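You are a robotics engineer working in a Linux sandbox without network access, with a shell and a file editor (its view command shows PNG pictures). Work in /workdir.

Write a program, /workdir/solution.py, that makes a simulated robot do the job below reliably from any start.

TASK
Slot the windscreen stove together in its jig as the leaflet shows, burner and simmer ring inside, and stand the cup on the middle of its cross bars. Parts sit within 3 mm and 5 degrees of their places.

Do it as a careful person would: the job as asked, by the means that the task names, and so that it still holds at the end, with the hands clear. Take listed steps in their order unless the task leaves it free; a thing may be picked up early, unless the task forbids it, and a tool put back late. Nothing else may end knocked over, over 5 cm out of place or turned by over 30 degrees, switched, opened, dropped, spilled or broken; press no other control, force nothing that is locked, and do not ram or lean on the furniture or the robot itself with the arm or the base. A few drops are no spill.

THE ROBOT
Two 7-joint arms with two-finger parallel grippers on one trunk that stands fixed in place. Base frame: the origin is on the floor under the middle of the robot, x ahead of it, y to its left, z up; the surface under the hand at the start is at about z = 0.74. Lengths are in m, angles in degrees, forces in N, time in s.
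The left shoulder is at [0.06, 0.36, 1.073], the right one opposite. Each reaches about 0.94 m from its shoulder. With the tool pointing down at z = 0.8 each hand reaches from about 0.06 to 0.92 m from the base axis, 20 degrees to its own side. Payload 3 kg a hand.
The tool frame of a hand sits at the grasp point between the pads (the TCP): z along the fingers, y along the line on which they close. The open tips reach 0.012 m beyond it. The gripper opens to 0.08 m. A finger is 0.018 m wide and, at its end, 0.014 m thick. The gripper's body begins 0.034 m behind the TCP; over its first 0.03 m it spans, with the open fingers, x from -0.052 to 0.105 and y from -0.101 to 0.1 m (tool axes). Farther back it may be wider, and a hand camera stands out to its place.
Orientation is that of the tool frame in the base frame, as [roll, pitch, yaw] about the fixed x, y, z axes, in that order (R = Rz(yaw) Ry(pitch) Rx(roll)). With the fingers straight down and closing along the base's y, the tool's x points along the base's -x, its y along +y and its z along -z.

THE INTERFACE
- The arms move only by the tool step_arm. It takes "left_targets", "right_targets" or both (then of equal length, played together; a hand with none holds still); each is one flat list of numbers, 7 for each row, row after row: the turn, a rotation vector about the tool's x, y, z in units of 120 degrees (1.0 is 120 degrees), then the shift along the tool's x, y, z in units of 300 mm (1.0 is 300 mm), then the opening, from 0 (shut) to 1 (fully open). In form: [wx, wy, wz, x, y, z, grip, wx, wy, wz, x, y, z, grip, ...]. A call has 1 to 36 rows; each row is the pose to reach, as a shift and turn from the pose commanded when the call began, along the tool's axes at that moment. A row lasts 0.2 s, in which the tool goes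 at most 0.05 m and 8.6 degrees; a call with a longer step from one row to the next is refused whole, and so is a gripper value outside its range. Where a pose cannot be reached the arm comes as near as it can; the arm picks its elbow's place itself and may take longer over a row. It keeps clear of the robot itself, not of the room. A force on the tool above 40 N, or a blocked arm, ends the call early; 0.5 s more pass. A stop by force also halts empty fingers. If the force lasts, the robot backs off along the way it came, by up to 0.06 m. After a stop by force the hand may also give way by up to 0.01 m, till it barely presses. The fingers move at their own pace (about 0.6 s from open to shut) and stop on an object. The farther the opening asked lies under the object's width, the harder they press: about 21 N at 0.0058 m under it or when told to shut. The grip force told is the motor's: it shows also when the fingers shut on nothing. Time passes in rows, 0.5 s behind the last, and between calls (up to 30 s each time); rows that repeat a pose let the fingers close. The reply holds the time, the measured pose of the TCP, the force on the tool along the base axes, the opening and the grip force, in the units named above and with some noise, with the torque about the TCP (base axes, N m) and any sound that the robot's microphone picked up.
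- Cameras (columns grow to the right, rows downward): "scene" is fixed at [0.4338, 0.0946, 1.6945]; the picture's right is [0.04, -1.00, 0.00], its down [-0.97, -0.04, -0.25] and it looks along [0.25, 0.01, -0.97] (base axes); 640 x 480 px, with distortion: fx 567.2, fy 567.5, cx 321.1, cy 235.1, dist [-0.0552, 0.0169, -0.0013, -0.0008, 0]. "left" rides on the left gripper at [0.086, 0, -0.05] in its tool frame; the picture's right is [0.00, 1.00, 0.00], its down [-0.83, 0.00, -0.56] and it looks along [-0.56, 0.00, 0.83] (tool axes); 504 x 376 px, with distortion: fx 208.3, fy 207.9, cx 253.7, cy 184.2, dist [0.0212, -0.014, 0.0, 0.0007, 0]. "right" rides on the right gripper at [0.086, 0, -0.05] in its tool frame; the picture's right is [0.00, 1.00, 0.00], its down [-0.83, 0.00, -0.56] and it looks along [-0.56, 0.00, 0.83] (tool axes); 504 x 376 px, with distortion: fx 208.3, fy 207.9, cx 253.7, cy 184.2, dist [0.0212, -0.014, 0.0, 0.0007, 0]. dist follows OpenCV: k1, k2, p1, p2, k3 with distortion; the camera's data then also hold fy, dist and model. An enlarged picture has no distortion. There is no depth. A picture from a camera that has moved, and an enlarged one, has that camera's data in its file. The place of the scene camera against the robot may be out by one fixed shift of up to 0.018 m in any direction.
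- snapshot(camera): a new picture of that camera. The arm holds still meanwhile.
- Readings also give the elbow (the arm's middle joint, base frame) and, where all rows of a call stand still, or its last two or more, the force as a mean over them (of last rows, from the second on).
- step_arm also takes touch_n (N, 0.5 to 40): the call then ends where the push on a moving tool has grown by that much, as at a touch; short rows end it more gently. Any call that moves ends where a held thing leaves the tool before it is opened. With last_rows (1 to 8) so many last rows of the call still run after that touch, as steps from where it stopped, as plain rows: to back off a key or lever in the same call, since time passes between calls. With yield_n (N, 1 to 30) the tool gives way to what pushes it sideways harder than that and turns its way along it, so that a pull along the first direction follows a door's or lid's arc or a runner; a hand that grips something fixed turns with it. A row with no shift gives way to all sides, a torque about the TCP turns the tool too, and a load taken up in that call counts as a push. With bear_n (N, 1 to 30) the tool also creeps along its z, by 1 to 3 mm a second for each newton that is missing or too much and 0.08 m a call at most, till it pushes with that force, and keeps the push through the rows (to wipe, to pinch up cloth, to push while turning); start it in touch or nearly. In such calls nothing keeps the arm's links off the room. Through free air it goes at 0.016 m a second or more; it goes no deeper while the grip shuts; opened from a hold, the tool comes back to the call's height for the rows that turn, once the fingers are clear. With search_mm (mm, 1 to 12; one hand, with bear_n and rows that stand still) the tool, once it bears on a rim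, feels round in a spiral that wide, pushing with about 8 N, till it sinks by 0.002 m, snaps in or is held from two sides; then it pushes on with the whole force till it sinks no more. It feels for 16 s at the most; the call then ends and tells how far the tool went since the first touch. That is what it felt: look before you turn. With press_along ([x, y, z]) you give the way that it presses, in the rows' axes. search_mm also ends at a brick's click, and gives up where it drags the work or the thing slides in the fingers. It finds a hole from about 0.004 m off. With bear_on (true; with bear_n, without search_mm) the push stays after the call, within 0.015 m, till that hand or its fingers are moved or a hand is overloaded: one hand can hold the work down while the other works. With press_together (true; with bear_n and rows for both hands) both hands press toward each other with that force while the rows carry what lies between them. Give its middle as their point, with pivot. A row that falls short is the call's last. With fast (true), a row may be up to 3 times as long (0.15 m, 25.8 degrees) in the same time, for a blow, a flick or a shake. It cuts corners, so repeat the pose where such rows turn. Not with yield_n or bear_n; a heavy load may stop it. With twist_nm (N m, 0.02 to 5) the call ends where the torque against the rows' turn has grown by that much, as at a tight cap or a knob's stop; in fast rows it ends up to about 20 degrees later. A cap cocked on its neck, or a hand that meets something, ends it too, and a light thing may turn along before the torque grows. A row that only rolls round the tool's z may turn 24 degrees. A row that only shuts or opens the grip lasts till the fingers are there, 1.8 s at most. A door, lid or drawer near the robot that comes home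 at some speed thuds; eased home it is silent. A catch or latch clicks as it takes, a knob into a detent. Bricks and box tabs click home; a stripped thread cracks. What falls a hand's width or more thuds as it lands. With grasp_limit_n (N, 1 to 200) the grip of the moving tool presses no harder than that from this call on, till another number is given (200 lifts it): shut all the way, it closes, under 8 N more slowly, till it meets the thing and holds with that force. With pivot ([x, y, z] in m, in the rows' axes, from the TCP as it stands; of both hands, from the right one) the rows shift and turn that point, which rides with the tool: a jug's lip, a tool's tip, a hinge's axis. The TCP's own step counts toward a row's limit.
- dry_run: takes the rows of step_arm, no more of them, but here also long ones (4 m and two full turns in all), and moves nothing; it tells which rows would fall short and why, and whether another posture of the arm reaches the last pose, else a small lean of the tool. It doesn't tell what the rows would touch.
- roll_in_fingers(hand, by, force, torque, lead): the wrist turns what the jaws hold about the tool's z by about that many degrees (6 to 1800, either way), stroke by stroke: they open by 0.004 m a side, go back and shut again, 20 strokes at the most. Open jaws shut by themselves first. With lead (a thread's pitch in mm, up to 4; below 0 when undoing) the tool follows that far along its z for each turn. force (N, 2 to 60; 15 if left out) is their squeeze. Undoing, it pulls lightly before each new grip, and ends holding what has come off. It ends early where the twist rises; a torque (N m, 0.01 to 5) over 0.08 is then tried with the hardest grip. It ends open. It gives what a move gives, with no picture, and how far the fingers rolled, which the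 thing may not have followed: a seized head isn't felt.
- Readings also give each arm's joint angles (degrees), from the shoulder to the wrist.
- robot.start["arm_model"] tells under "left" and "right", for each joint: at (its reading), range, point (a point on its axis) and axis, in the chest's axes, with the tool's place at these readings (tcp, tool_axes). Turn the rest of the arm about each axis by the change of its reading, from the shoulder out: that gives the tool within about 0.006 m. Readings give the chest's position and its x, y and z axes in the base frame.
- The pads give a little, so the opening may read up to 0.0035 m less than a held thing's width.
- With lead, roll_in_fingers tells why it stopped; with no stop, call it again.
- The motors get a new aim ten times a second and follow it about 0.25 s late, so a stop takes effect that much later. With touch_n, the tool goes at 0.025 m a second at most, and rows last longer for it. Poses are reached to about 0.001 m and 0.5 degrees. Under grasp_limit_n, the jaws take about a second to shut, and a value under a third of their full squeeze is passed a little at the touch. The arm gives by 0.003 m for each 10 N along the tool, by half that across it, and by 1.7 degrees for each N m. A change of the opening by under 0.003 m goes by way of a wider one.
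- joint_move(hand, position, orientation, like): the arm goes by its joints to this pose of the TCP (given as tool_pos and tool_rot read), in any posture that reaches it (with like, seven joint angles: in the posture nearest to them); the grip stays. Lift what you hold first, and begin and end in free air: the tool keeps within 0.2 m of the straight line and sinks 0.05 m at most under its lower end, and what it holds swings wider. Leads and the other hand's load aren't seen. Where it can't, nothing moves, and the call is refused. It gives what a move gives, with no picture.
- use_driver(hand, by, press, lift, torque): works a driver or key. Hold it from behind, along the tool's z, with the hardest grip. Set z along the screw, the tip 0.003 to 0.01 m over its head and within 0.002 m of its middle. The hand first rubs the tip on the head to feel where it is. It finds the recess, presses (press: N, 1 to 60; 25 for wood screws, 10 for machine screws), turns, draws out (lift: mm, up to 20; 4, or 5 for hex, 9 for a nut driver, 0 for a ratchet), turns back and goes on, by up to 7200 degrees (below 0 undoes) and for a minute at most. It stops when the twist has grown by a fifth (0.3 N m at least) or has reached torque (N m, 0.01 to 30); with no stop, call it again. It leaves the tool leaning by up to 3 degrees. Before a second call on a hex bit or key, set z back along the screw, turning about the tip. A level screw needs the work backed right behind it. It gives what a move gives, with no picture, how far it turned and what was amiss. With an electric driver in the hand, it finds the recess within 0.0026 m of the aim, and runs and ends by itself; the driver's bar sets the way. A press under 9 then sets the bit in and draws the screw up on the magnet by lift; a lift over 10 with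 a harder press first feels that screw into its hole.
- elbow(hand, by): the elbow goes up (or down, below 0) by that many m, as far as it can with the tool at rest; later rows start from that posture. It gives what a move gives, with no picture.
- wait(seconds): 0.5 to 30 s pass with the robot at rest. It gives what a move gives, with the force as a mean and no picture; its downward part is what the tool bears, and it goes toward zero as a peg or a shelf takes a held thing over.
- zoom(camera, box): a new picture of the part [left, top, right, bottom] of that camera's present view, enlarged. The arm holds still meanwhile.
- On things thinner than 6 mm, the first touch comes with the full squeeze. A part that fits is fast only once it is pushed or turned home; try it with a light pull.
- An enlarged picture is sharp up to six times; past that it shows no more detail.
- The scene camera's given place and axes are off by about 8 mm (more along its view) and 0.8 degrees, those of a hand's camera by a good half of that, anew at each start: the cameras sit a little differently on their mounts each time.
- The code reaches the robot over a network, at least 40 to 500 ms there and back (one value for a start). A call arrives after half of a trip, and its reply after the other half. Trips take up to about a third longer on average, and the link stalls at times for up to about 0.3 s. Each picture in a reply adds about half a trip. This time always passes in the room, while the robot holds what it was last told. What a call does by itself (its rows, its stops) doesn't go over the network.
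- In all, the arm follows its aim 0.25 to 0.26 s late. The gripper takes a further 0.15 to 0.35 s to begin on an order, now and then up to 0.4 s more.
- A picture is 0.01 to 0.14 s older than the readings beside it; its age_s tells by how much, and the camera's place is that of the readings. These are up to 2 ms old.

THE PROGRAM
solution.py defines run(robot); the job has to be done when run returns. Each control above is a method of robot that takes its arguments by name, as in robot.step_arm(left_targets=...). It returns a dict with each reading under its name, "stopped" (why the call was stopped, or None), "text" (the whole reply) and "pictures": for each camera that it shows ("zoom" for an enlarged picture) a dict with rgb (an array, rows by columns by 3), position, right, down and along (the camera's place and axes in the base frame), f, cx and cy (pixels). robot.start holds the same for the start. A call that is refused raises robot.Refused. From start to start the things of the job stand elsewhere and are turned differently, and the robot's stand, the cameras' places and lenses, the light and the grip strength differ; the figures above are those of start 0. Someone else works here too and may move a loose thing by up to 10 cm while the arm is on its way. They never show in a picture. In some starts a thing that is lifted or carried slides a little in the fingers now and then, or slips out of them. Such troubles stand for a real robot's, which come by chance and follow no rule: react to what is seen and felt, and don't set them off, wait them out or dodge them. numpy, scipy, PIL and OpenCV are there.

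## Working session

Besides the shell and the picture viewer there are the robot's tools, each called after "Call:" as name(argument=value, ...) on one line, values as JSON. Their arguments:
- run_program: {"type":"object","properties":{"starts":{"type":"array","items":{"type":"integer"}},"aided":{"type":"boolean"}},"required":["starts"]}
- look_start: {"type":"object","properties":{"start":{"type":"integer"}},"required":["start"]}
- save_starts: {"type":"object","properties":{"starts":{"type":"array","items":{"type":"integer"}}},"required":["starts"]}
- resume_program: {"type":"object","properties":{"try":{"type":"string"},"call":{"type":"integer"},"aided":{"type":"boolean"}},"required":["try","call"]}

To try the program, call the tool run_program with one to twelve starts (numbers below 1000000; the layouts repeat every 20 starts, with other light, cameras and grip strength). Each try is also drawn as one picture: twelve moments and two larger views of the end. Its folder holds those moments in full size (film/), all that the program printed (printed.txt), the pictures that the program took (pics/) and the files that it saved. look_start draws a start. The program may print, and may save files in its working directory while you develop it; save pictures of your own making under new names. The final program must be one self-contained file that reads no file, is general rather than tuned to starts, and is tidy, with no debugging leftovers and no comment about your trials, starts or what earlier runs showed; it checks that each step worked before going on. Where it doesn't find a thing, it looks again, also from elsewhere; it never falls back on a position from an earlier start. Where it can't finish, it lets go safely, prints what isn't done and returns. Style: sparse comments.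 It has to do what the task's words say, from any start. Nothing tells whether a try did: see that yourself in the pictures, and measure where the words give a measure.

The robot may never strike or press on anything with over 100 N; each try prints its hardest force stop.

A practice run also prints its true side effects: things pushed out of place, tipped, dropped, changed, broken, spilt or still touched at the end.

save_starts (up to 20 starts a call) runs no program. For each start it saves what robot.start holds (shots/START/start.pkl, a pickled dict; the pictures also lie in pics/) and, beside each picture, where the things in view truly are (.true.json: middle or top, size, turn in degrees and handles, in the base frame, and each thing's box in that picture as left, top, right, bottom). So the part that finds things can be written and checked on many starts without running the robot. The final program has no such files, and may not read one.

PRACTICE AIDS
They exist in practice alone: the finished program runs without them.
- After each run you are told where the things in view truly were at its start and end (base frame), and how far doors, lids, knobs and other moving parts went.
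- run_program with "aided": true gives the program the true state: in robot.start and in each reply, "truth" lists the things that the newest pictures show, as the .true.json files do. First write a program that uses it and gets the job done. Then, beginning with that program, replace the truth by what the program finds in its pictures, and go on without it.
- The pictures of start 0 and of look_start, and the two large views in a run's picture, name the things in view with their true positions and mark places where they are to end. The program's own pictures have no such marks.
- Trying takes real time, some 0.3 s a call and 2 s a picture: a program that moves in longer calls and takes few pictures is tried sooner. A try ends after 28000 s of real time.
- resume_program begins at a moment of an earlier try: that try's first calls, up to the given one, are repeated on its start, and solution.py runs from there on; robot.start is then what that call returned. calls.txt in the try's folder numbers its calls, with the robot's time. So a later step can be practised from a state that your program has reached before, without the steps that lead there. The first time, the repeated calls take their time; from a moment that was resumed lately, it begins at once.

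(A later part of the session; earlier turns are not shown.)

```bash
cd /workdir && cat src/g_hands.py
```

```text
# ---------------------------------------------------------------- handling

class Hands(Bench):
    """The ways to take, carry, pass on and set down a part."""

    def first_in_reach(self, grasps, *poses, back=0.0):
        """The first grasp for which the arm says that it reaches the part at these poses, coming from that far back."""
        for grasp in itertools.islice(grasps, 14):
            tools = [pose @ T for pose, T in zip(poses, grasp.tools)]
            way = [W for T in tools for W in (lifted(T), T, lifted(T))]
            if grasp.arm.reaches(lifted(tools[0] @ shift(z=-back)), tools[0] @ shift(z=-back), *way[1:]):
                return grasp
        return None

    def approach(self, arm, target):
        """Travels to a pose; below the tops of the parts the hand goes by touch."""
        lowest = apply(target, hand_skin(arm.opening))[:, 2].min()
        clear = lifted(target, target[2, 3] + BOARD_Z + 0.07 - lowest)
        arm.travel(clear)
        if clear is not target:
            arm.feel(target, 5 * MM)

    def confirm(self, arm, part):
        """Makes sure from close by that a part, unless hidden from there, is where it was found."""
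        view = arm.look(part.centre, part.reach + 0.02)
        fit = Fit([view], part.solids, part.pose, (1, 1, 1, 1.5, 1, 0.5), others=self.screens(part))
        if fit.count > 30 and fit.score < 0.4:
            raise Trouble(f'the {part.name} is no longer where it was')

    def grip(self, arm, part, pose, span):
        """Shuts the fingers on a part that is at a pose."""
        held = squeezed(part, inv(arm.pose) @ pose, span)
        arm.set_opening(0)
        arm.load, arm.held, arm.span = part, held, span
        if not arm.holding:
            arm.load = None
            raise Trouble(f'the fingers missed the {part.name}')

    def pick(self, part, grasp):
        arm, target = grasp.arm, part.pose @ grasp.tools[0]
        arm.opening = min(grasp.span + grasp.room, FULL_WIDTH)
        part.misses += 1
        self.approach(arm, target @ shift(z=-APPROACH))
        self.confirm(arm, part)
        if grasp.span == part.width:
            arm.feel(target)
            arm.settle(target, np.zeros((1, 3)), 1.2 * MM)
        else:
            # The edges of a lying plate are caught with the fingertips on whatever it lies on.
            arm.feel(target @ shift(z=-6 * MM))
            arm.feel(target @ shift(z=5 * MM), 0.7 * MM, force=3, slack=8 * MM)
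        self.grip(arm, part, part.pose, grasp.span)
        part.pose = None
        arm.feel(shift(z=0.016) @ arm.aim, force=15)
        part.misses = 0
        arm.check_load()

    def carry(self, arm, target):
        """Takes the load across, just high enough to clear everything should it slide to the fingertips."""
        load, hand = apply(arm.held, arm.load.points), hand_skin(arm.span)
        hangs = max(max(arm.load.depth - (load @ T[2, :3]).min(), -(hand @ T[2, :3]).min()) for T in (arm.aim, target))
        far = np.linalg.norm((target - arm.aim)[:2, 3]) > 0.04 or apart(target, arm.aim)[1] > 20
        arm.travel(target, max(target[2, 3], far * (BOARD_Z + 0.076 + hangs)), step=0.035)

    def watch(self, arm, point):
        """Sets the other arm where its camera sees a place from the side."""
        watcher, sides = arm.other, collections.deque([(52, 0.43), (72, 0.46), (35, 0.5), (90, 0.48)])
        sides.rotate(-(self.setbacks // 2 % 2))
        stands = [viewpoint(point + Z * 0.07, heading * arm.sign, 32, distance) for heading, distance in sides]
        if not any(np.allclose(watcher.goal, stand, atol=2e-3) for stand in stands):
            within = (S for S in stands if np.isfinite(watcher.strain(S)) and watcher.reaches(S, alone=True))
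            watcher.travel(next(within, watcher.home), alone=True)

    def both_views(self, part, T, around=0.01):
        """The part from both hands; while the floor plate lies open, the views are lined up on it."""
        views = [arm.look(apply(T, part.middle), part.reach + around) for arm in self.arms]
        if not any(p.placed and isinstance(p, Plate) for p in self.kit):
            others = self.parts(part) + [(part.solids, T)]
            for view in views:
                fit = Fit([view], FLOOR, self.board, (0.4, 0.4, 0.4, 0.1, 0.1, 0.1), view.T, others)
                if fit.score > 0.65 and fit.count > 80:
                    view.T = self.board @ inv(fit.T) @ view.T
        return views

    def measure(self, arm):
        """Finds how the load sits in the fingers. Tells whether that is much as was thought."""
        part, before, others = arm.load, arm.held, self.screens()

        def fit(held, spread):
            sigma = (spread, 0.5, spread, 0.7 if arm.span == part.width else 3, 1.5 * spread, 0.5)
            return Fit(views, part.solids, arm.pose @ held, sigma, arm.pose, others)

        arm.check_load()
        views = self.both_views(part, arm.pose @ before)
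        best = fit(before, 2)
        if best.score < part.sure:
            views, n = self.both_views(part, shift(z=-0.012) @ arm.pose @ before, 0.03), 40000
            moves = self.chance.normal(size=(n, 6)) * [8, 0.5, 8, 2, 35, 1] * MM_DEG * self.chance.choice([0.2, 1], (n, 1))
            pool = arm.pose @ twist(moves) @ before @ shift(*part.middle)
            pool[:, 2, 3] -= self.chance.uniform(0, part.depth, n)
            slid = [min((inv(arm.pose) @ T @ S for S in part.turns), key=lambda held: apart(held, before)[1])
                    for T in search(part, pool, views, others)]
            best = max((fit(squeezed(part, held, arm.span), 2.5) for held in [before] + slid), key=lambda f: f.merit)
        if best.score < self.SEEN:
            raise Trouble(f'the {part.name} is not seen in the fingers')
        arm.held = inv(arm.pose) @ best.T
        return np.all(np.less(part.change(before, arm.held), (5 * MM, 6)))

    def hand_over(self, giver, goal):
        """Passes the load to the other hand in mid-air."""
        part, taker = giver.load, giver.other
        put = at_rest(goal, self.obstacles(), OPEN_TO_LEAVE, part)
        for _ in range(3):
            grasp = passing(giver, part, inv(giver.held), giver.span, put)
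            taker.go_home()
            for _, pose in meetings(giver, inv(giver.held), grasp.tools[-1])[:10] if grasp else ():
                way = [pose @ grasp.tools[-1] @ shift(z=-back) for back in (0.17, 0.1, 0)]
                if giver.reaches(lifted(giver.aim), pose @ inv(giver.held), alone=True):
                    self.carry(giver, pose @ inv(giver.held))
                    if taker.reaches(*way, alone=True):
                        break
            else:
                raise Trouble(f'the {part.name} cannot be passed to the other hand')
            taker.opening = min(grasp.span + OPEN_TO_TAKE + 6 * MM, FULL_WIDTH)
            taker.move(*way[:2], alone=True)
            if self.measure(giver):
                break
            taker.move(way[0], alone=True)
        else:
            raise Trouble(f'the {part.name} keeps sliding in the fingers')
        pose = giver.pose @ giver.held
        target = pose @ grasp.tools[-1]
        taker.move(target @ shift(z=-APPROACH), step=0.02, alone=True)
        taker.feel(target, force=5)
        taker.settle(target, np.array([X, -X]) * 0.02, 0.8 * MM)
        self.grip(taker, part, pose, grasp.span)
        giver.load = None
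        giver.withdraw()
        return taker

    def suits(self, arm, goal):
        """The turn of the goal at which the arm can set its load down as it holds it, if there is one."""
        put = at_rest(goal, self.obstacles(), OPEN_TO_LEAVE, leeway=2 * MM)
        holds = [Hold(0, arm.span, [S @ inv(arm.held)]) for S in arm.load.turns]
        grasp = self.first_in_reach(plan(holds, [arm], put), goal)
        return grasp and goal @ grasp.tools[0] @ arm.held

    def lower(self, arm, place, entry, sinks):
        """Lowers the load by touch, from over `entry` into its place. Tells how far it stays above that."""
        sinks /= MM
        heights = np.r_[np.arange(sinks + 3, max(sinks - 5, 4), -1.2), np.arange(sinks - 5, 4, -3.5), np.arange(3, -3, -0.8)]
        # Long slots are followed all the way; short ones draw the parts below into line only once they have taken.
        ramp = sinks if sinks > 30 else 3
        arm.play([frame(p=entry * np.clip(h / ramp, 0, 1) + Z * h * MM) @ place @ inv(arm.held) for h in heights], touch_n=6)
        arm.check_load()
        return (arm.pose @ arm.held)[2, 3] - place[2, 3]

    def let_go(self, arm, room=OPEN_TO_LEAVE):
        part, arm.load = arm.load, None
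        part.pose = arm.pose @ arm.held
        part.whereabouts = part.centre
        arm.set_opening(arm.span + room)
        arm.move(shift(z=0.04) @ arm.aim, step=0.012)
        arm.opening = FULL_WIDTH
        arm.move(lifted(arm.aim))

    def put(self, arm, goal, site, entry=np.zeros(3), sinks=0.0):
        """Sets the load down at its goal while the other hand watches the site. Tells which arm did it."""
        part, place = arm.load, None
        nudges = [np.zeros(3)] * 2 + list(circle(4) * 1.2 * MM)

        def over(height):
            return frame(p=entry + nudges[0] + Z * (sinks + height)) @ place @ inv(arm.held)

        for _ in range(12):
            if place is None:
                place = self.suits(arm, goal)
                if place is None:
                    arm = self.hand_over(arm, goal)
                    continue
                self.carry(arm, over(max(part.depth + 6 * MM, 0.026)))
            self.watch(arm, site)
            if not self.measure(arm):
                place = None
                continue
            arm.move(over(5 * MM), step=0.01)
            arm.settle(over(5 * MM), apply(arm.held, part.feet), 0.7 * MM)
            above = self.lower(arm, place, entry + nudges[0], sinks)
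            if abs(above) < 2.2 * MM:
                arm.settle(shift(z=above + 0.2 * MM) @ place @ inv(arm.held), apply(arm.held, part.feet), 0.9 * MM)
                self.let_go(arm)
                return arm
            arm.move(shift(z=over(0.015)[2, 3] - arm.pose[2, 3]) @ arm.pose, step=8 * MM)
            if len(nudges) == 1:
                break
            nudges.pop(0)
        raise Trouble(f'the {part.name} does not go in')

    def free_spots(self, *without):
        """Level places on the board, the farthest from the parts first."""
        others = np.concatenate([apply(p.pose, p.points[::8]) for p in self.kit if p.pose is not None and p not in without])
        spots = [self.board @ shift(x, y) for x in (-0.095, -0.06) for y in np.arange(-0.21, 0.22, 0.035) if abs(y) > 0.13]
        return sorted(spots, key=lambda T: -np.linalg.norm(others - T[:3, 3], axis=1).min())

    def lay_down(self, arm):
        """Sets the load down by touch on a free part of the board."""
        for spot in self.free_spots():
            T = tool(spot[:3, 3] + Z * 0.19, bearing(spot[:3, 3] - arm.shoulder))
            above = levelled(arm.load, T @ arm.held) @ inv(arm.held)
            below = shift(z=BOARD_Z - 2 * MM - above[2, 3]) @ above
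            if np.isfinite(arm.strain(below)) and arm.reaches(lifted(arm.aim), above, below):
                arm.travel(above, step=0.03)
                arm.play(arm.path([below], 3 * MM), touch_n=4)
                return self.let_go(arm, 0.03)
        raise Trouble(f'there is no place to set the {arm.load.name} down')

    def clearings(self, part):
        """Level poses to which a part can be drawn in a straight line, the best first."""
        things, found = self.obstacles(part), []
        lying = levelled(part, part.pose, 0 if isinstance(part, Plate) else 0.6)
        P = apply(part.pose, part.points[::2]) + Z * MM
        touching = min(gap(P, things), 0) - 0.8 * MM
        for way in circle(24):
            for distance in np.arange(0.004, 0.15, 0.004):
                if gap(P + way * distance, things) < touching:
                    break
                T = shift(*way * distance) @ lying
                on_board = np.all(np.abs(apply(inv(self.board) @ T, part.middle))[:2] < BOARD.hi[:2] - 0.012)
                T[2, 3] += self.board[2, 3] - BOARD_THICK * (not on_board) - apply(T, part.points)[:, 2].min()
                if distance > 0.015:
                    centre = apply(T, part.middle)
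                    strain = min(arm.strain(tool(centre, bearing(centre - arm.shoulder))) for arm in self.arms)
                    room = gap(apply(T, part.points[::6]), things, [TABLE] + [BOARD] * int(on_board))
                    # With no room at the end, a long way at least changes how it lies.
                    cost = distance / 0.05 + 7 * np.exp(-room / 0.022) if room > 3 * MM else 10 + abs(distance - 0.06) / 0.05
                    found.append((cost + min(strain, 4), T))
        return [T for _, T in sorted(found, key=lambda f: f[0])]

    def drag(self, part):
        """Draws a part that cannot be grasped as it lies to a clear place, under the shut fingers."""
        things = self.obstacles(part)
        for T in self.clearings(part)[:40:4]:
            way = apply(T, part.middle) - part.centre
            poses = [shift(*way * share) @ part.pose for share in np.linspace(0, 1, 2 + int(np.linalg.norm(way) / 0.03))]
            grasp = self.first_in_reach(plan(presses(part), self.arms, *(at_rest(P, things, 0) for P in poses)),
                                        poses[0], poses[-1])
            if grasp:
                break
        else:
            raise Trouble(f'there is no way to take the {part.name}')
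        arm, start = grasp.arm, part.pose @ grasp.tools[0]
        arm.opening = 0
        self.approach(arm, shift(z=0.03) @ start)
        self.confirm(arm, part)
        arm.play(arm.path([shift(z=-0.016) @ start], 1.5 * MM), touch_n=2.5)
        rows = arm.path([shift(*way[:2]) @ arm.aim], max(3 * MM, np.linalg.norm(way) / 34))
        # A harder press could draw the loose board along.
        arm.play(rows, bear_n=3, press_along=[float(x) for x in -arm.aim[2, :3]])
        arm.aim = arm.pose
        part.pose, part.whereabouts, part.misses = T, apply(T, part.middle), 0
        arm.move(lifted(arm.aim), step=0.03)
        arm.opening = FULL_WIDTH
```

```bash
cd /workdir && cat src/h_job.py
```

```text
# ---------------------------------------------------------------- the job

class Job(Hands):
    MOST_SETBACKS = 14

    def locate(self, part):
        if not self.find(part):
            raise Trouble(f'the {part.name} was not found')

    def seated(self, part, within=3 * MM):
        goal = self.board @ part.goal
        off, lean = part.change(part.pose, goal)
        square = isinstance(part, Round) or abs(part.pose[:3, 0] @ goal[:3, 1]) < 0.06
        return off < within and abs(part.pose[2, 3] - goal[2, 3]) < 3 * MM and lean < 4.5 and square

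    def inspect(self, part):
        """Whether a part that was just let go sits in its place."""
        sigma = (1.5, 1.5, 1.5, 2.5, 2.5, 0 if isinstance(part, Round) else 1)
        views = self.both_views(part, part.pose)
        fit = Fit(views, part.solids, part.pose, sigma, part.pose @ shift(*part.middle), self.screens(part))
        if fit.score > self.SEEN:
            part.pose = fit.T
        return fit.score > self.SEEN and self.seated(part, 2.3 * MM)

    def target(self, part):
        """The part's goal, and the shift at which it meets the tops of the parts that take it."""
        goal = self.board @ part.goal
        tops = [apply(p.pose, Z * p.height) - apply(self.board @ p.goal, Z * p.height) for p in part.rests_on]
        entry = np.mean(tops, 0) * [1, 1, 0] if tops and part.sinks else np.zeros(3)
        return (frame(p=entry) @ goal, np.zeros(3)) if isinstance(part, Round) else (goal, entry)

    def stations(self, part, goal, *without):
        things = self.obstacles(part, *without)
        return at_rest(part.pose, things, OPEN_TO_TAKE, part), at_rest(goal, things, OPEN_TO_LEAVE, part)

    def choose(self, part, goal):
        """The best grasp that takes a part to a goal, if need be by way of the other hand."""
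        take, put = self.stations(part, goal)
        grasp = self.first_in_reach(plan(top_holds(part), self.arms, take, put), part.pose, goal, back=APPROACH)
        if grasp:
            return grasp
        grasps, holds = [], top_holds(part) + side_holds(part)
        ways = [(holds + edge_holds(part), take, OPEN_TO_TAKE, 0)]
        if isinstance(part, Plate):
            ways.append((holds, at_rest(part.pose, self.obstacles(part), OPEN_NARROW, part, 2 * MM), OPEN_NARROW, 4))
        for arm, (holds, take, room, risk) in itertools.product(self.arms, ways):
            for grasp in itertools.islice(plan(holds, [arm], take), 6):
                onward = passing(arm, part, grasp.tools[0], grasp.span, put)
                if onward:
                    grasps.append(grasp._replace(cost=grasp.cost + risk + onward.cost / 2, room=room))
        return self.first_in_reach(iter(sorted(grasps, key=lambda g: g.cost)), part.pose, back=APPROACH)

    def in_the_way(self, part, goal):
        """A loose round part without which this one would be much easier to take, if there is one."""
        def cost(*without):
            grasp = next(plan(top_holds(part), self.arms, *self.stations(part, goal, *without)), None)
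            return grasp.cost if grasp else np.inf

        loose = [p for p in self.kit if isinstance(p, Round) and p is not part and p.pose is not None and not p.placed]
        near = [p for p in loose if min(np.linalg.norm(p.centre - P) for P in (part.centre, goal[:3, 3])) < 0.17]
        now = cost() if near else 0
        return next((p for p in near if now > 6 and cost(p) < now - 2), None)

    def set_aside(self, part):
        self.locate(part)
        for spot in self.free_spots(part)[:4]:
            grasp = self.choose(part, spot)
            if grasp:
                self.pick(part, grasp)
                self.put(grasp.arm, spot, spot[:3, 3])
                return
        self.drag(part)

    def fetch(self, part, goal):
        """Takes a part up, first making room for the fingers if there is none. Tells which arm has it."""
        other = self.in_the_way(part, goal)
        if other:
            self.set_aside(other)
            self.locate(part)
        for _ in range(4):
            normal = part.pose[:3, 1]
            if isinstance(part, Plate) and abs(normal[2]) < 0.08 and part.pose[2, 2] > 0.9:
                # A plate leans in its slot; held at that lean it would wedge there.
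                part.pose = turned_about(part.pose[:3, 3], swing(normal, unit(normal * [1, 1, 0]))) @ part.pose
            grasp = self.choose(part, goal) if part.misses < 3 else None
            if grasp:
                self.pick(part, grasp)
                return grasp.arm
            part.misses = 0
            self.drag(part)
            self.locate(part)
        raise Trouble(f'there is no way to take the {part.name}')

    def build_in(self, part):
        arm = next((arm for arm in self.arms if arm.load), None)
        if arm is None and self.shaken and part.sinks:
            for below in part.rests_on:
                self.find(below, 1)
        goal, entry = self.target(part)
        if arm is None:
            self.locate(part)
            if self.seated(part, 2.6 * MM):
                part.placed = True
                return
            arm = self.fetch(part, goal)
        arm = self.put(arm, goal, self.board[:3, 3], entry, part.sinks)
        self.watch(arm, self.board[:3, 3])
        if not self.inspect(part):
            raise Trouble(f'the {part.name} does not sit in its place')
        part.placed = True

    def clear_hands(self, keep=None):
        """Empties the hands of all but the part to keep, and takes the empty ones away."""
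        for arm in self.arms:
            if arm.load and arm.width < 0.4 * MM:
                part, arm.load, here = arm.load, None, arm.pose[:3, 3]
                back = (part.whereabouts - here) * [1, 1, 0]
                part.whereabouts = here + unit(back) * min(np.linalg.norm(back), 0.04)
        for arm in sorted(self.arms, key=lambda arm: arm.load is not None):
            if arm.load and not (arm.load is keep and arm.holding):
                self.lay_down(arm)
            if arm.load is None:
                arm.withdraw()

    def recover(self, part, tries):
        """Gets back to a known state after a setback with a part."""
        self.clear_hands(keep=part if tries % 2 else None)
        if any(arm.load for arm in self.arms):
            return
        self.follow_board()
        fallen = [p for p in self.kit if p.pose is None and p.whereabouts is not None]
        for p in fallen:
            self.shaken = True
            self.locate(p)
        if fallen or tries > 1:
            for p in reversed(self.kit):
                covered = any(q.placed and p in q.rests_on for q in self.kit)
                loose = isinstance(p, Round) and p.pose is not None and p not in [part] + fallen
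                if (p.placed or loose) and not covered and self.find(p, 3):
                    # Slotted plates that have slid along the rails are drawn back by the next one.
                    drawn_back = isinstance(p, Plate) and p.rests_on and not all(q.placed for q in self.kit[:-1])
                    p.placed = p.placed and self.seated(p, 6 * MM if drawn_back else 3 * MM)

    def work(self):
        self.find_board()
        if self.board[1, 3] < 0:
            first, second = self.kit[4:6]
            first.goal, second.goal = second.goal, first.goal
        for part in reversed(self.kit[1:]):
            if isinstance(part, Round):
                self.find(part, 8)
        failed, tries = None, collections.Counter()
        while not all(part.placed for part in self.kit):
            try:
                if failed:
                    self.recover(failed, tries[failed])
                part = failed = next(part for part in self.kit if not part.placed)
                self.build_in(part)
                failed = None
            except Trouble:
                self.setbacks += 1
                tries[failed] += 1
                if self.setbacks > self.MOST_SETBACKS:
                    raise


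def run(robot):
    job = Job(robot)
    try:
        job.work()
    except Trouble as trouble:
        print(f'Stopped because {trouble}. Not in place:', ', '.join(p.name for p in job.kit if not p.placed))
    finally:
        try:
            job.clear_hands()
        except Trouble as trouble:
            print(f'The hands may not be clear: {trouble}.')
```

```bash
cd /workdir && cat src/d_arms.py
```

```text
# ---------------------------------------------------------------- arms

DOWN = frame(np.diag([-1.0, 1, -1]))
TIP, FULL_WIDTH = 12 * MM, 80 * MM
TRAVEL_Z = BOARD_Z + 0.175
HAND_BODY = [Box(-19, 19, -102, 102, -112, -34), Box(-52, -30, -18, 18, -82, -45), Box(73, 111, -16, 16, -84, -49),
             Box(19, 80, -8, 8, -99, -68), Box(-46, 46, -46, 46, -170, -110)]


def fingers(width):
    w = width / MM / 2
    return [box for s in (-1, 1) for box in (Box(-9, 9, s * w, s * (w + 14), -6, 12),
                                             Box(-11, 11, s * (w + 4), s * (w + 26), -34, -6))]


@functools.lru_cache(64)
def hand_skin(width):
    return np.concatenate([box.skin(4 * MM) for box in fingers(width)] + [box.skin(7 * MM) for box in HAND_BODY])


def tool(p, heading, pitch=0.0):
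    """The tool at p, its camera looking toward `heading`, its fingers leaning that way by `pitch`."""
    return shift(*p) @ turn(Z, heading) @ turn(Y, -pitch) @ DOWN


def viewpoint(point, heading, elevation, distance=0.25):
    """A tool pose at travel height or above from which the camera sees the point past the open fingers."""
    camera, sight = np.array([0.086, 0, -0.05]), turn(Y, -40)[:3, 2]
    T = tool(point, heading, 50 - elevation)
    lowest = (point[2] - TRAVEL_Z - T[2, :3] @ camera) / (T[2, :3] @ sight)
    return T @ shift(*-(camera + sight * max(distance, lowest)))


def lifted(T, z=TRAVEL_Z):
    return shift(z=z - T[2, 3]) @ T if T[2, 3] < z else T


class Link:
    """The robot with its latest readings."""

    def __init__(self, robot):
        self.robot, self.readings = robot, dict(robot.start)

    def call(self, name, **arguments):
        try:
            reply = getattr(self.robot, name)(**arguments)
        except self.robot.Refused as refusal:
            raise Trouble(f'{name} was refused: {refusal}')
        if name != 'dry_run':
            self.readings.update(reply)
        return reply


class Arm:
    """One arm. `aim` is the best guess of the pose last commanded, from which rows count.

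    `load` is the part that it holds, `held` that part's pose in the tool's frame and `span` its width in the fingers.
    """

    def __init__(self, link, side):
        self.link, self.side, self.sign = link, side, 1 if side == 'left' else -1
        start = link.robot.start
        chest = frame(np.array(start['chest axes']).T, start['chest position'])
        self.shoulder = apply(chest, start['arm_model'][side]['point'][1])
        self.aim, self.goal, self.opening = self.pose, self.pose, FULL_WIDTH
        self.lens = View(start['pictures'][side])
        self.mount = inv(self.pose) @ self.lens.T
        self.home = tool(self.shoulder * [1, 1, 0] + [0.3, 0.08 * self.sign, TRAVEL_Z + 0.13], -20 * self.sign)
        self.other = self.load = self.held = self.span = None

    def reading(self, name):
        return np.array(self.link.readings[f'{self.side}_{name}'])

    @property
    def pose(self):
        return frame(Rot.from_euler('xyz', self.reading('tool_rot'), degrees=True).as_matrix(), self.reading('tool_pos'))

    @property
    def width(self):
        return float(self.reading('width'))

    @property
    def holding(self):
        return self.load is not None and max(0.4 * MM, 0.8 * self.span - 2 * MM) < self.width < self.span + 3 * MM

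    def check_load(self):
        if not self.holding:
            raise Trouble(f'the {self.load.name} has slipped out of the fingers')

    def coordinates(self, T):
        """Position, lean and heading, the last one unwrapped about the middle of the wrist's range."""
        lean = swing(-Z, T[:3, 2])
        middle = bearing(T[:3, 3] - self.shoulder) - 45 * self.sign
        off = (bearing(-(inv(lean) @ T)[:3, 0]) - middle + 180) % 360 - 180
        return np.r_[T[:3, 3], untwist(lean)[3:5], middle + off], off

    def strain(self, T):
        """How awkward a pose is for this arm; infinite if it is out of reach."""
        z, out = T[:3, 2], unit((T[:3, 3] - self.shoulder) * [1, 1, 0])
        wrist = T[:3, 3] - 0.207 * z - 0.088 * unit(out - (out @ z) * z)
        stretch, off = np.linalg.norm(wrist - self.shoulder), abs(self.coordinates(T)[1])
        if not 0.22 < stretch < 0.716 or off > 148:
            return np.inf
        return (max(stretch - 0.62, 0.32 - stretch, 0) / 0.07) ** 2 + (off / 130) ** 4

    def path(self, targets, step, angle=8.0):
        poses, last = [], self.aim
        for target in targets:
            a, b = self.coordinates(last)[0], self.coordinates(target)[0]
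            turned = abs(b[5] - a[5]) + np.degrees(np.linalg.norm((b - a)[3:5]))
            rows = max(np.linalg.norm((b - a)[:3]) / step, turned / angle)
            if rows > 0.05 or target is targets[-1]:
                for c in np.linspace(a, b, int(rows) + 2)[1:]:
                    poses.append(twist(np.r_[c[:5], 0]) @ turn(Z, c[5]) @ DOWN)
                last = target
        return poses

    def rows(self, poses):
        scale = [np.radians(120)] * 3 + [0.3] * 3
        return {f'{self.side}_targets': [float(x) for T in poses for x in (
            *np.roll(untwist(inv(self.aim) @ T), 3) / scale, self.opening / FULL_WIDTH)]}

    def make_room(self, targets):
        """Sends the other arm home if it is in the way."""
        there = self.other.pose[:2, 3]
        P = np.array([T[:2, 3] for T in [self.aim] + self.path(targets, 0.05, 360)])
        gaps = np.linalg.norm(P - there, axis=1)
        if np.min((P[:, 1] - there[1]) * self.sign) < 0.1 or gaps.min() < min(0.24, gaps[0] - 0.01):
            self.other.go_home()

    def reaches(self, *targets, alone=False):
        """Whether the arm can pass these poses, if need be once an empty arm has gone home."""
        if not alone:
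            self.make_room(targets)
        verdict = self.link.call('dry_run', **self.rows(self.path(targets, 0.15, 30)[:36]))['text']
        hindered = self.other if 'other arm' in verdict else self
        if 'short' in verdict and not alone and hindered.load is None and hindered.goal is not hindered.home:
            hindered.go_home()
            return self.reaches(*targets, alone=True)
        return 'short' not in verdict

    def play(self, poses, **options):
        """Runs through the poses, a row each. Tells why it stopped early, if it did."""
        while poses:
            n = min(36, len(poses), *(i for i, T in enumerate(poses) if apart(self.aim, T)[1] > 165))
            reply = self.link.call('step_arm', **self.rows(poses[:n]), **options)
            self.goal, poses = poses[n - 1], poses[n:]
            miss = untwist(inv(self.goal) @ self.pose)
            allowed = (3, 1.5) if 'out of reach' in reply['text'] else (12, 5)
            if reply['stopped'] or np.any(np.abs(miss) > np.repeat(allowed, 3) * MM_DEG):
                self.aim = self.goal = self.pose
                return reply['stopped'] or ('the other arm is in the way' if 'other arm' in reply['text'] else 'it fell short')
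            self.aim = self.goal @ twist(0.5 * miss)
        return None

    def move(self, *targets, step=0.045, alone=False):
        poses = self.path(targets, step) + [targets[-1]]
        stopped = self.play(poses)
        if stopped and 'other arm' in stopped and not alone and self.other.load is None:
            self.other.go_home()
            done = np.argmin([np.dot(apart(self.aim, T), (1, 0.003)) for T in poses])
            stopped = self.play(self.path(poses[done:], step) + [targets[-1]])
        if stopped:
            raise Trouble(f'the {self.side} arm stopped: {stopped}')

    def feel(self, target, step=4 * MM, force=6, slack=2.5 * MM):
        """Moves slowly. A touch may end the way by no more than `slack` too early."""
        stopped = self.play(self.path([target], step), touch_n=force)
        if stopped and apart(self.pose, target)[0] > slack:
            raise Trouble(f'the {self.side} hand met something: {stopped}')

    def settle(self, target, lever, within):
        """Aims again until the points of the tool in `lever` are that near where the target wants them."""
        for _ in range(4):
            if np.linalg.norm((apply(self.pose, lever) - apply(target, lever))[:, :2], axis=1).max() < within:
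                break
            self.move(target, step=0.01)

    def travel(self, target, level=TRAVEL_Z, step=0.048, alone=False):
        """Up to a level, across and down."""
        if np.allclose(self.goal, target, atol=2e-3) and (self.load or abs(self.width - self.opening) < 0.01):
            return
        stops = [lifted(self.aim, level), lifted(target, level), target]
        if not alone:
            self.make_room(stops)
        self.move(*stops, step=step, alone=alone)

    def go_home(self):
        self.travel(self.home, alone=True)

    def set_opening(self, opening):
        self.opening = float(np.clip(opening, 0, FULL_WIDTH))
        self.play([self.aim] * 2)

    def withdraw(self):
        """Lets go of anything, backs away along the fingers and goes home."""
        if apart(self.aim, self.home)[0] > 0.01:
            self.set_opening(self.width + 12 * MM)
            self.play(self.path([self.aim @ shift(z=-0.09)], 0.015))
            self.move(lifted(self.aim), alone=True)
        self.opening = FULL_WIDTH
        self.go_home()

    def view(self, picture):
        view = View(picture, self.pose @ self.mount)
        view.arm, view.tool = self, self.pose
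        view.hands = [(HAND_BODY[:1] + fingers(self.width), self.pose),
                      (HAND_BODY + fingers(self.other.width), self.other.pose)]
        return view

    def snapshot(self):
        return self.view(self.link.call('snapshot', camera=self.side)['pictures'][self.side])

    def look(self, point, radius):
        """An enlarged picture of what lies within the radius of a point."""
        q = apply(inv(self.pose @ self.mount), point)
        depth, size = max(q[2], 0.02), self.lens.size
        half = size * np.clip(radius * np.linalg.norm(q) / depth ** 2 * self.lens.f[1] / size[1], 1 / 12, 0.49)
        middle = np.clip(q[:2] / depth * self.lens.f + self.lens.c, half, size - half)
        box = [int(round(x)) for x in (*(middle - half), *(middle + half))]
        return self.view(self.link.call('zoom', camera=self.side, box=box)['pictures']['zoom'])
```

```bash
cd /workdir && cat src/f_scene.py
```

```text
# ---------------------------------------------------------------- finding things

class Bench:
    """What is known of the board and the parts, and the ways to find it out."""
    SEEN, NEAR, WIDE = 0.52, 0.035, 0.15

    def __init__(self, robot):
        self.link = Link(robot)
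        self.arms = left, right = Arm(self.link, 'left'), Arm(self.link, 'right')
        left.other, right.other = right, left
        self.kit = make_kit()
        self.board, self.setbacks, self.shaken, self.chance = None, 0, False, np.random.default_rng(0)
        self.overviews = [View(picture) for picture in robot.start['pictures'].values()]

    def parts(self, *without):
        return [(p.solids, p.pose) for p in self.kit if p.pose is not None and p not in without]

    def screens(self, *without):
        """What may hide a part."""
        return [([BOARD] + RACK_BLOCKS + JIG, self.board), (FLOOR, self.board)] + self.parts(*without)

    @property
    def backdrop(self):
        return [([LEAFLET] + BACK_ROW, self.board)]

    def obstacles(self, *without):
        return [([TABLE], self.board)] + self.backdrop + self.screens(*without)

    def surveys(self):
        """Ever more wide pictures of the table: first from where the cameras are."""
        def pictures():
            scene = self.link.call('snapshot', camera='scene')['pictures']['scene']
            return [arm.snapshot() for arm in self.arms] + [View(scene)]

        yield pictures()
        for x, y, heading in ((0.5, 0.2, 0), (0.35, 0.25, 0), (0.6, 0.4, -70), (0.45, 0.25, 60)):
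            for arm in self.arms:
                arm.travel(tool((x, y * arm.sign, TRAVEL_Z + 0.12), heading * arm.sign, -10))
            yield pictures()

    def find_board(self):
        first = [View(self.link.robot.start['pictures'][arm.side]) for arm in self.arms]
        for views in itertools.chain([first], self.surveys()):
            self.board, match = match_board(views[:2])
            if match > 0.4 and self.calibrate():
                for part in self.kit:
                    if isinstance(part, Plate):
                        part.pose = self.board @ part.rack
                        part.whereabouts = part.centre
                return
        raise Trouble('the jig was not found')

    def calibrate(self):
        """Finds the board's pose and the mounts of both hand cameras from views all round the jig."""
        fits, spread, others = [], (9, 9, 4, 1, 1, 2.5), self.parts()
        for arm in self.arms:
            for heading, elevation, distance in ((35, 40, 0.25), (-10, 58, 0.25), (-95, 44, 0.25), (-50, 32, 0.42)):
                centre = self.board[:3, 3]
                stand = viewpoint(centre, heading * arm.sign, elevation, distance)
                if np.isfinite(arm.strain(stand)):
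                    arm.travel(stand)
                    fit = Fit([arm.look(centre, 0.085)], FLOOR + JIG, self.board, spread, others=others)
                    if fit.score > self.SEEN and not any(f.score > self.SEEN for f in fits):
                        self.board, spread = shift(*fit.T[:2, 3], BOARD_Z) @ turn(Z, bearing(fit.T[:3, 0])), (5, 5, 4, 1, 1, 1)
                    fits.append(fit)
        views = [fit.views[0] for fit in fits]
        board, mounts = self.board, {arm: arm.mount for arm in self.arms}
        scale = np.array([[20, 20, 3, 0.03, 0.03, 5]] + [[3, 3, 3, 0.4, 0.4, 0.4]] * 2) * MM_DEG

        def poses(x):
            B, *M = (twist(v) for v in x.reshape(3, 6) * scale)
            return board @ B, {arm: mounts[arm] @ m for arm, m in zip(self.arms, M)}

        def residuals(x):
            B, M = poses(x)
            return np.concatenate([x] + [W @ untwist(seen @ inv(view.tool @ M[view.arm]) @ B) for view, seen, W in found])

        for last in (False, True):
            noise = np.diag((np.array([0.1, 0.1, 0.1, 0.05, 0.05, 0.05]) * MM_DEG) ** 2)
            found = [(fit.views[0], inv(fit.T) @ fit.views[0].T, np.linalg.inv(np.linalg.cholesky(fit.covariance + noise)))
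                     for fit in fits if fit.score > self.SEEN]
            if any(sum(view.arm is arm for view, _, _ in found) < 3 for arm in self.arms):
                return False
            self.board, fitted = poses(least_squares(residuals, np.zeros(18), loss='cauchy', f_scale=3).x)
            for view in views:
                view.T = view.tool @ fitted[view.arm]
            if not last:
                fits = [Fit([view], FLOOR + JIG, self.board, (2, 2, 2, 0.6, 0.6, 0.6), others=others) for view in views]
        for arm in self.arms:
            arm.mount = fitted[arm]
        return True

    def follow_board(self):
        """Should the board have been pushed, finds it anew and moves what is known to be on it along."""
        views = [arm.look(self.board[:3, 3], 0.25) for arm in self.arms]
        fit = Fit(views, [BOARD] + JIG + FLOOR, self.board, (14, 14, 1, 0.1, 0.1, 4), others=self.parts() + self.backdrop)
        if fit.score > self.SEEN and np.any(np.greater(apart(fit.T, self.board), (2.5 * MM, 1.2))):
            self.board, before = fit.T, self.board
            for part in self.kit:
                if part.pose is not None and np.all(np.abs(apply(inv(before), part.centre))[:2] < BOARD.hi[:2]):
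                    part.pose = self.board @ inv(before) @ part.pose
            self.calibrate()

    def sightings(self, part, view):
        """Places at which patches of its colour suggest a round part, each with a cost."""
        foot, found = BOARD_Z - BOARD_THICK / 2, []
        level = foot + part.paint[:, 2].mean()
        for middle, area in sorted(view.blobs(part.colour), key=lambda blob: -blob[1])[:25]:
            centre = spot = view.on_plane(middle, level)
            x, y, _ = apply(inv(self.board), spot)
            if not -0.5 < x < 0.28 or abs(y) > 0.7:
                continue
            for _ in range(3):
                uv, weights = painted(part, shift(*centre[:2], foot), view)
                if len(uv) < 5:
                    break
                centre = centre + spot - view.on_plane(np.average(uv, 0, weights), level)
            else:
                depth = (centre - view.eye) @ view.T[:3, 2]
                expected = weights.sum() * 7e-4 * view.f.prod() * np.linalg.norm(centre - view.eye) / depth ** 3
                ratio = np.log(area / expected)
                if -2.5 < ratio < 1.2:
                    taken = any(np.linalg.norm(T[:2, 3] - centre[:2]) < 0.035 for _, T in self.parts(part))
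                    cost = abs(ratio) + 2 * (x > 0.18) + 1.5 * taken
                    found.append((cost, np.r_[centre[:2], foot] + part.middle))
        return found

    def has_room(self, part, T):
        """Whether a part at T is neither sunk into the board or table nor just another part seen again."""
        for other in self.kit:
            if other is not part and other.pose is not None and type(other) is type(part):
                crossed = isinstance(part, Plate) and abs(T[:3, 1] @ other.pose[:3, 1]) < 0.7
                if np.linalg.norm(other.centre - apply(T, part.middle)) < 8 * MM and not crossed:
                    return False
        return gap(apply(T, part.points[::4]), [([BOARD, TABLE], self.board)]) > -4 * MM

    def guesses(self, part):
        """Places to search for a part, with their radii: where it was, where its colour shows, and all over the table."""
        if part.pose is not None:
            yield part.centre, self.NEAR
        known, tried = part.whereabouts is not None, []
        last = np.r_[(part.whereabouts if known else self.board[:3, 3])[:2], BOARD_Z]
        grid = apply(self.board, [(x, y, 0) for x in (-0.27, -0.1, 0.07) for y in np.linspace(-0.51, 0.51, 7)])
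        places = [last] * 2 * known + sorted(grid, key=lambda place: np.linalg.norm(place - last))
        surveys = itertools.chain([self.overviews] * (not known), self.surveys()) if isinstance(part, Round) else ()
        for place, views in itertools.zip_longest(places, surveys, fillvalue=()):
            found, fresh = [s for view in views for s in self.sightings(part, view)], 0
            for _, centre in sorted(found, key=lambda s: s[0] + known * np.linalg.norm(s[1] - last) / 0.15):
                if fresh < 2 and all(np.linalg.norm(centre - old) > 0.025 for old in tried):
                    fresh += 1
                    tried.append(centre)
                    yield centre, self.NEAR
            yield place, self.WIDE

    def stands(self, part, centre, radius, expected):
        """An arm and those of its poses that show a place well from different sides."""
        wide, screens = radius > self.NEAR, self.screens(part)
        P = centre + np.r_[circle(12), circle(24) * 2] * radius * 0.35 + Z * 5 * MM
        if expected:
            P = apply(expected[0], part.points[::len(part.points) // 60] * 0.9 + part.middle * 0.1)
        best = (np.inf, None, [])
        for arm in self.arms:
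            options = []
            for heading, elevation in itertools.product(range(-100, 101, 20), (34, 46, 58, 70)):
                stand = viewpoint(centre, heading, elevation, max(0.25, 2.6 * radius))
                cost = 0.5 * arm.strain(stand) + abs(elevation - (60 if wide else 46)) / 40 + abs(heading) / 200
                cost += 8 * np.linalg.norm(centre - arm.shoulder) + self.chance.random() * (wide or self.setbacks > 0)
                if np.isfinite(cost):
                    eye = (stand @ arm.mount)[:3, 3]
                    cost += 5 * (1 - unhidden(P, eye, screens).mean())
                    if expected and isinstance(part, Plate):
                        cost += 2 * (1 - abs(unit(eye - centre) @ expected[0][:3, 1]))
                    options.append((cost, heading, stand))
            for some in itertools.combinations(options, 2 + wide):
                cost = sum(o[0] for o in some) + sum(abs(b[1] - a[1] - 80) / 30 for a, b in zip(some, some[1:]))
                if cost / len(some) < best[0]:
                    order = 1 if apart(some[0][2], arm.aim)[1] < apart(some[-1][2], arm.aim)[1] else -1
                    best = (cost / len(some), arm, [o[2] for o in some[::order]])
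        return best[1:]

    def study(self, part, centre, radius, expected=()):
        """The part's pose, if a look from several sides shows it at an expected pose or within the radius of a place."""
        arm, stands = self.stands(part, centre, radius, expected)
        views, others, plate = [], self.screens(part), isinstance(part, Plate)
        for stand in stands:
            with contextlib.suppress(Trouble):
                arm.travel(stand)
            views.append(arm.look(centre, max(part.reach + 0.024, 1.1 * radius)))
        if not views:
            return None

        def fits(starts, sigma):
            for T in starts:
                fit = Fit(views, part.solids, T, sigma, T @ shift(*part.middle), others)
                if fit.score > self.SEEN and shows(part, fit.T, views, others) and self.has_room(part, fit.T):
                    yield fit

        found = list(fits(expected, (3, 1.2, 1, 2.5, 1, 1) if plate else (3, 3, 2, 4, 4, 0)))
        if all(fit.score < part.sure for fit in found):
            backdrop = self.backdrop if plate or radius > self.NEAR else []
            starts = search(part, scatter(part, centre, radius), views, others, backdrop)
            found += fits(starts + [T @ part.flip for T in starts], (2, 2, 2, 3, 3, 2 * plate))
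        return max(found, key=lambda fit: fit.merit).T if found else None

    def find(self, part, patience=None):
        """Looks for a part in at most that many places. Tells whether it was found."""
        for k, (centre, radius) in enumerate(itertools.islice(self.guesses(part), patience)):
            T = self.study(part, centre, radius, [part.pose] if k == 0 and part.pose is not None else [])
            if T is not None and radius > self.NEAR:
                T = self.study(part, apply(T, part.middle), self.NEAR, [T, T @ part.flip])
            if T is not None:
                part.pose = T
                part.whereabouts = part.centre
                return True
        return False
```

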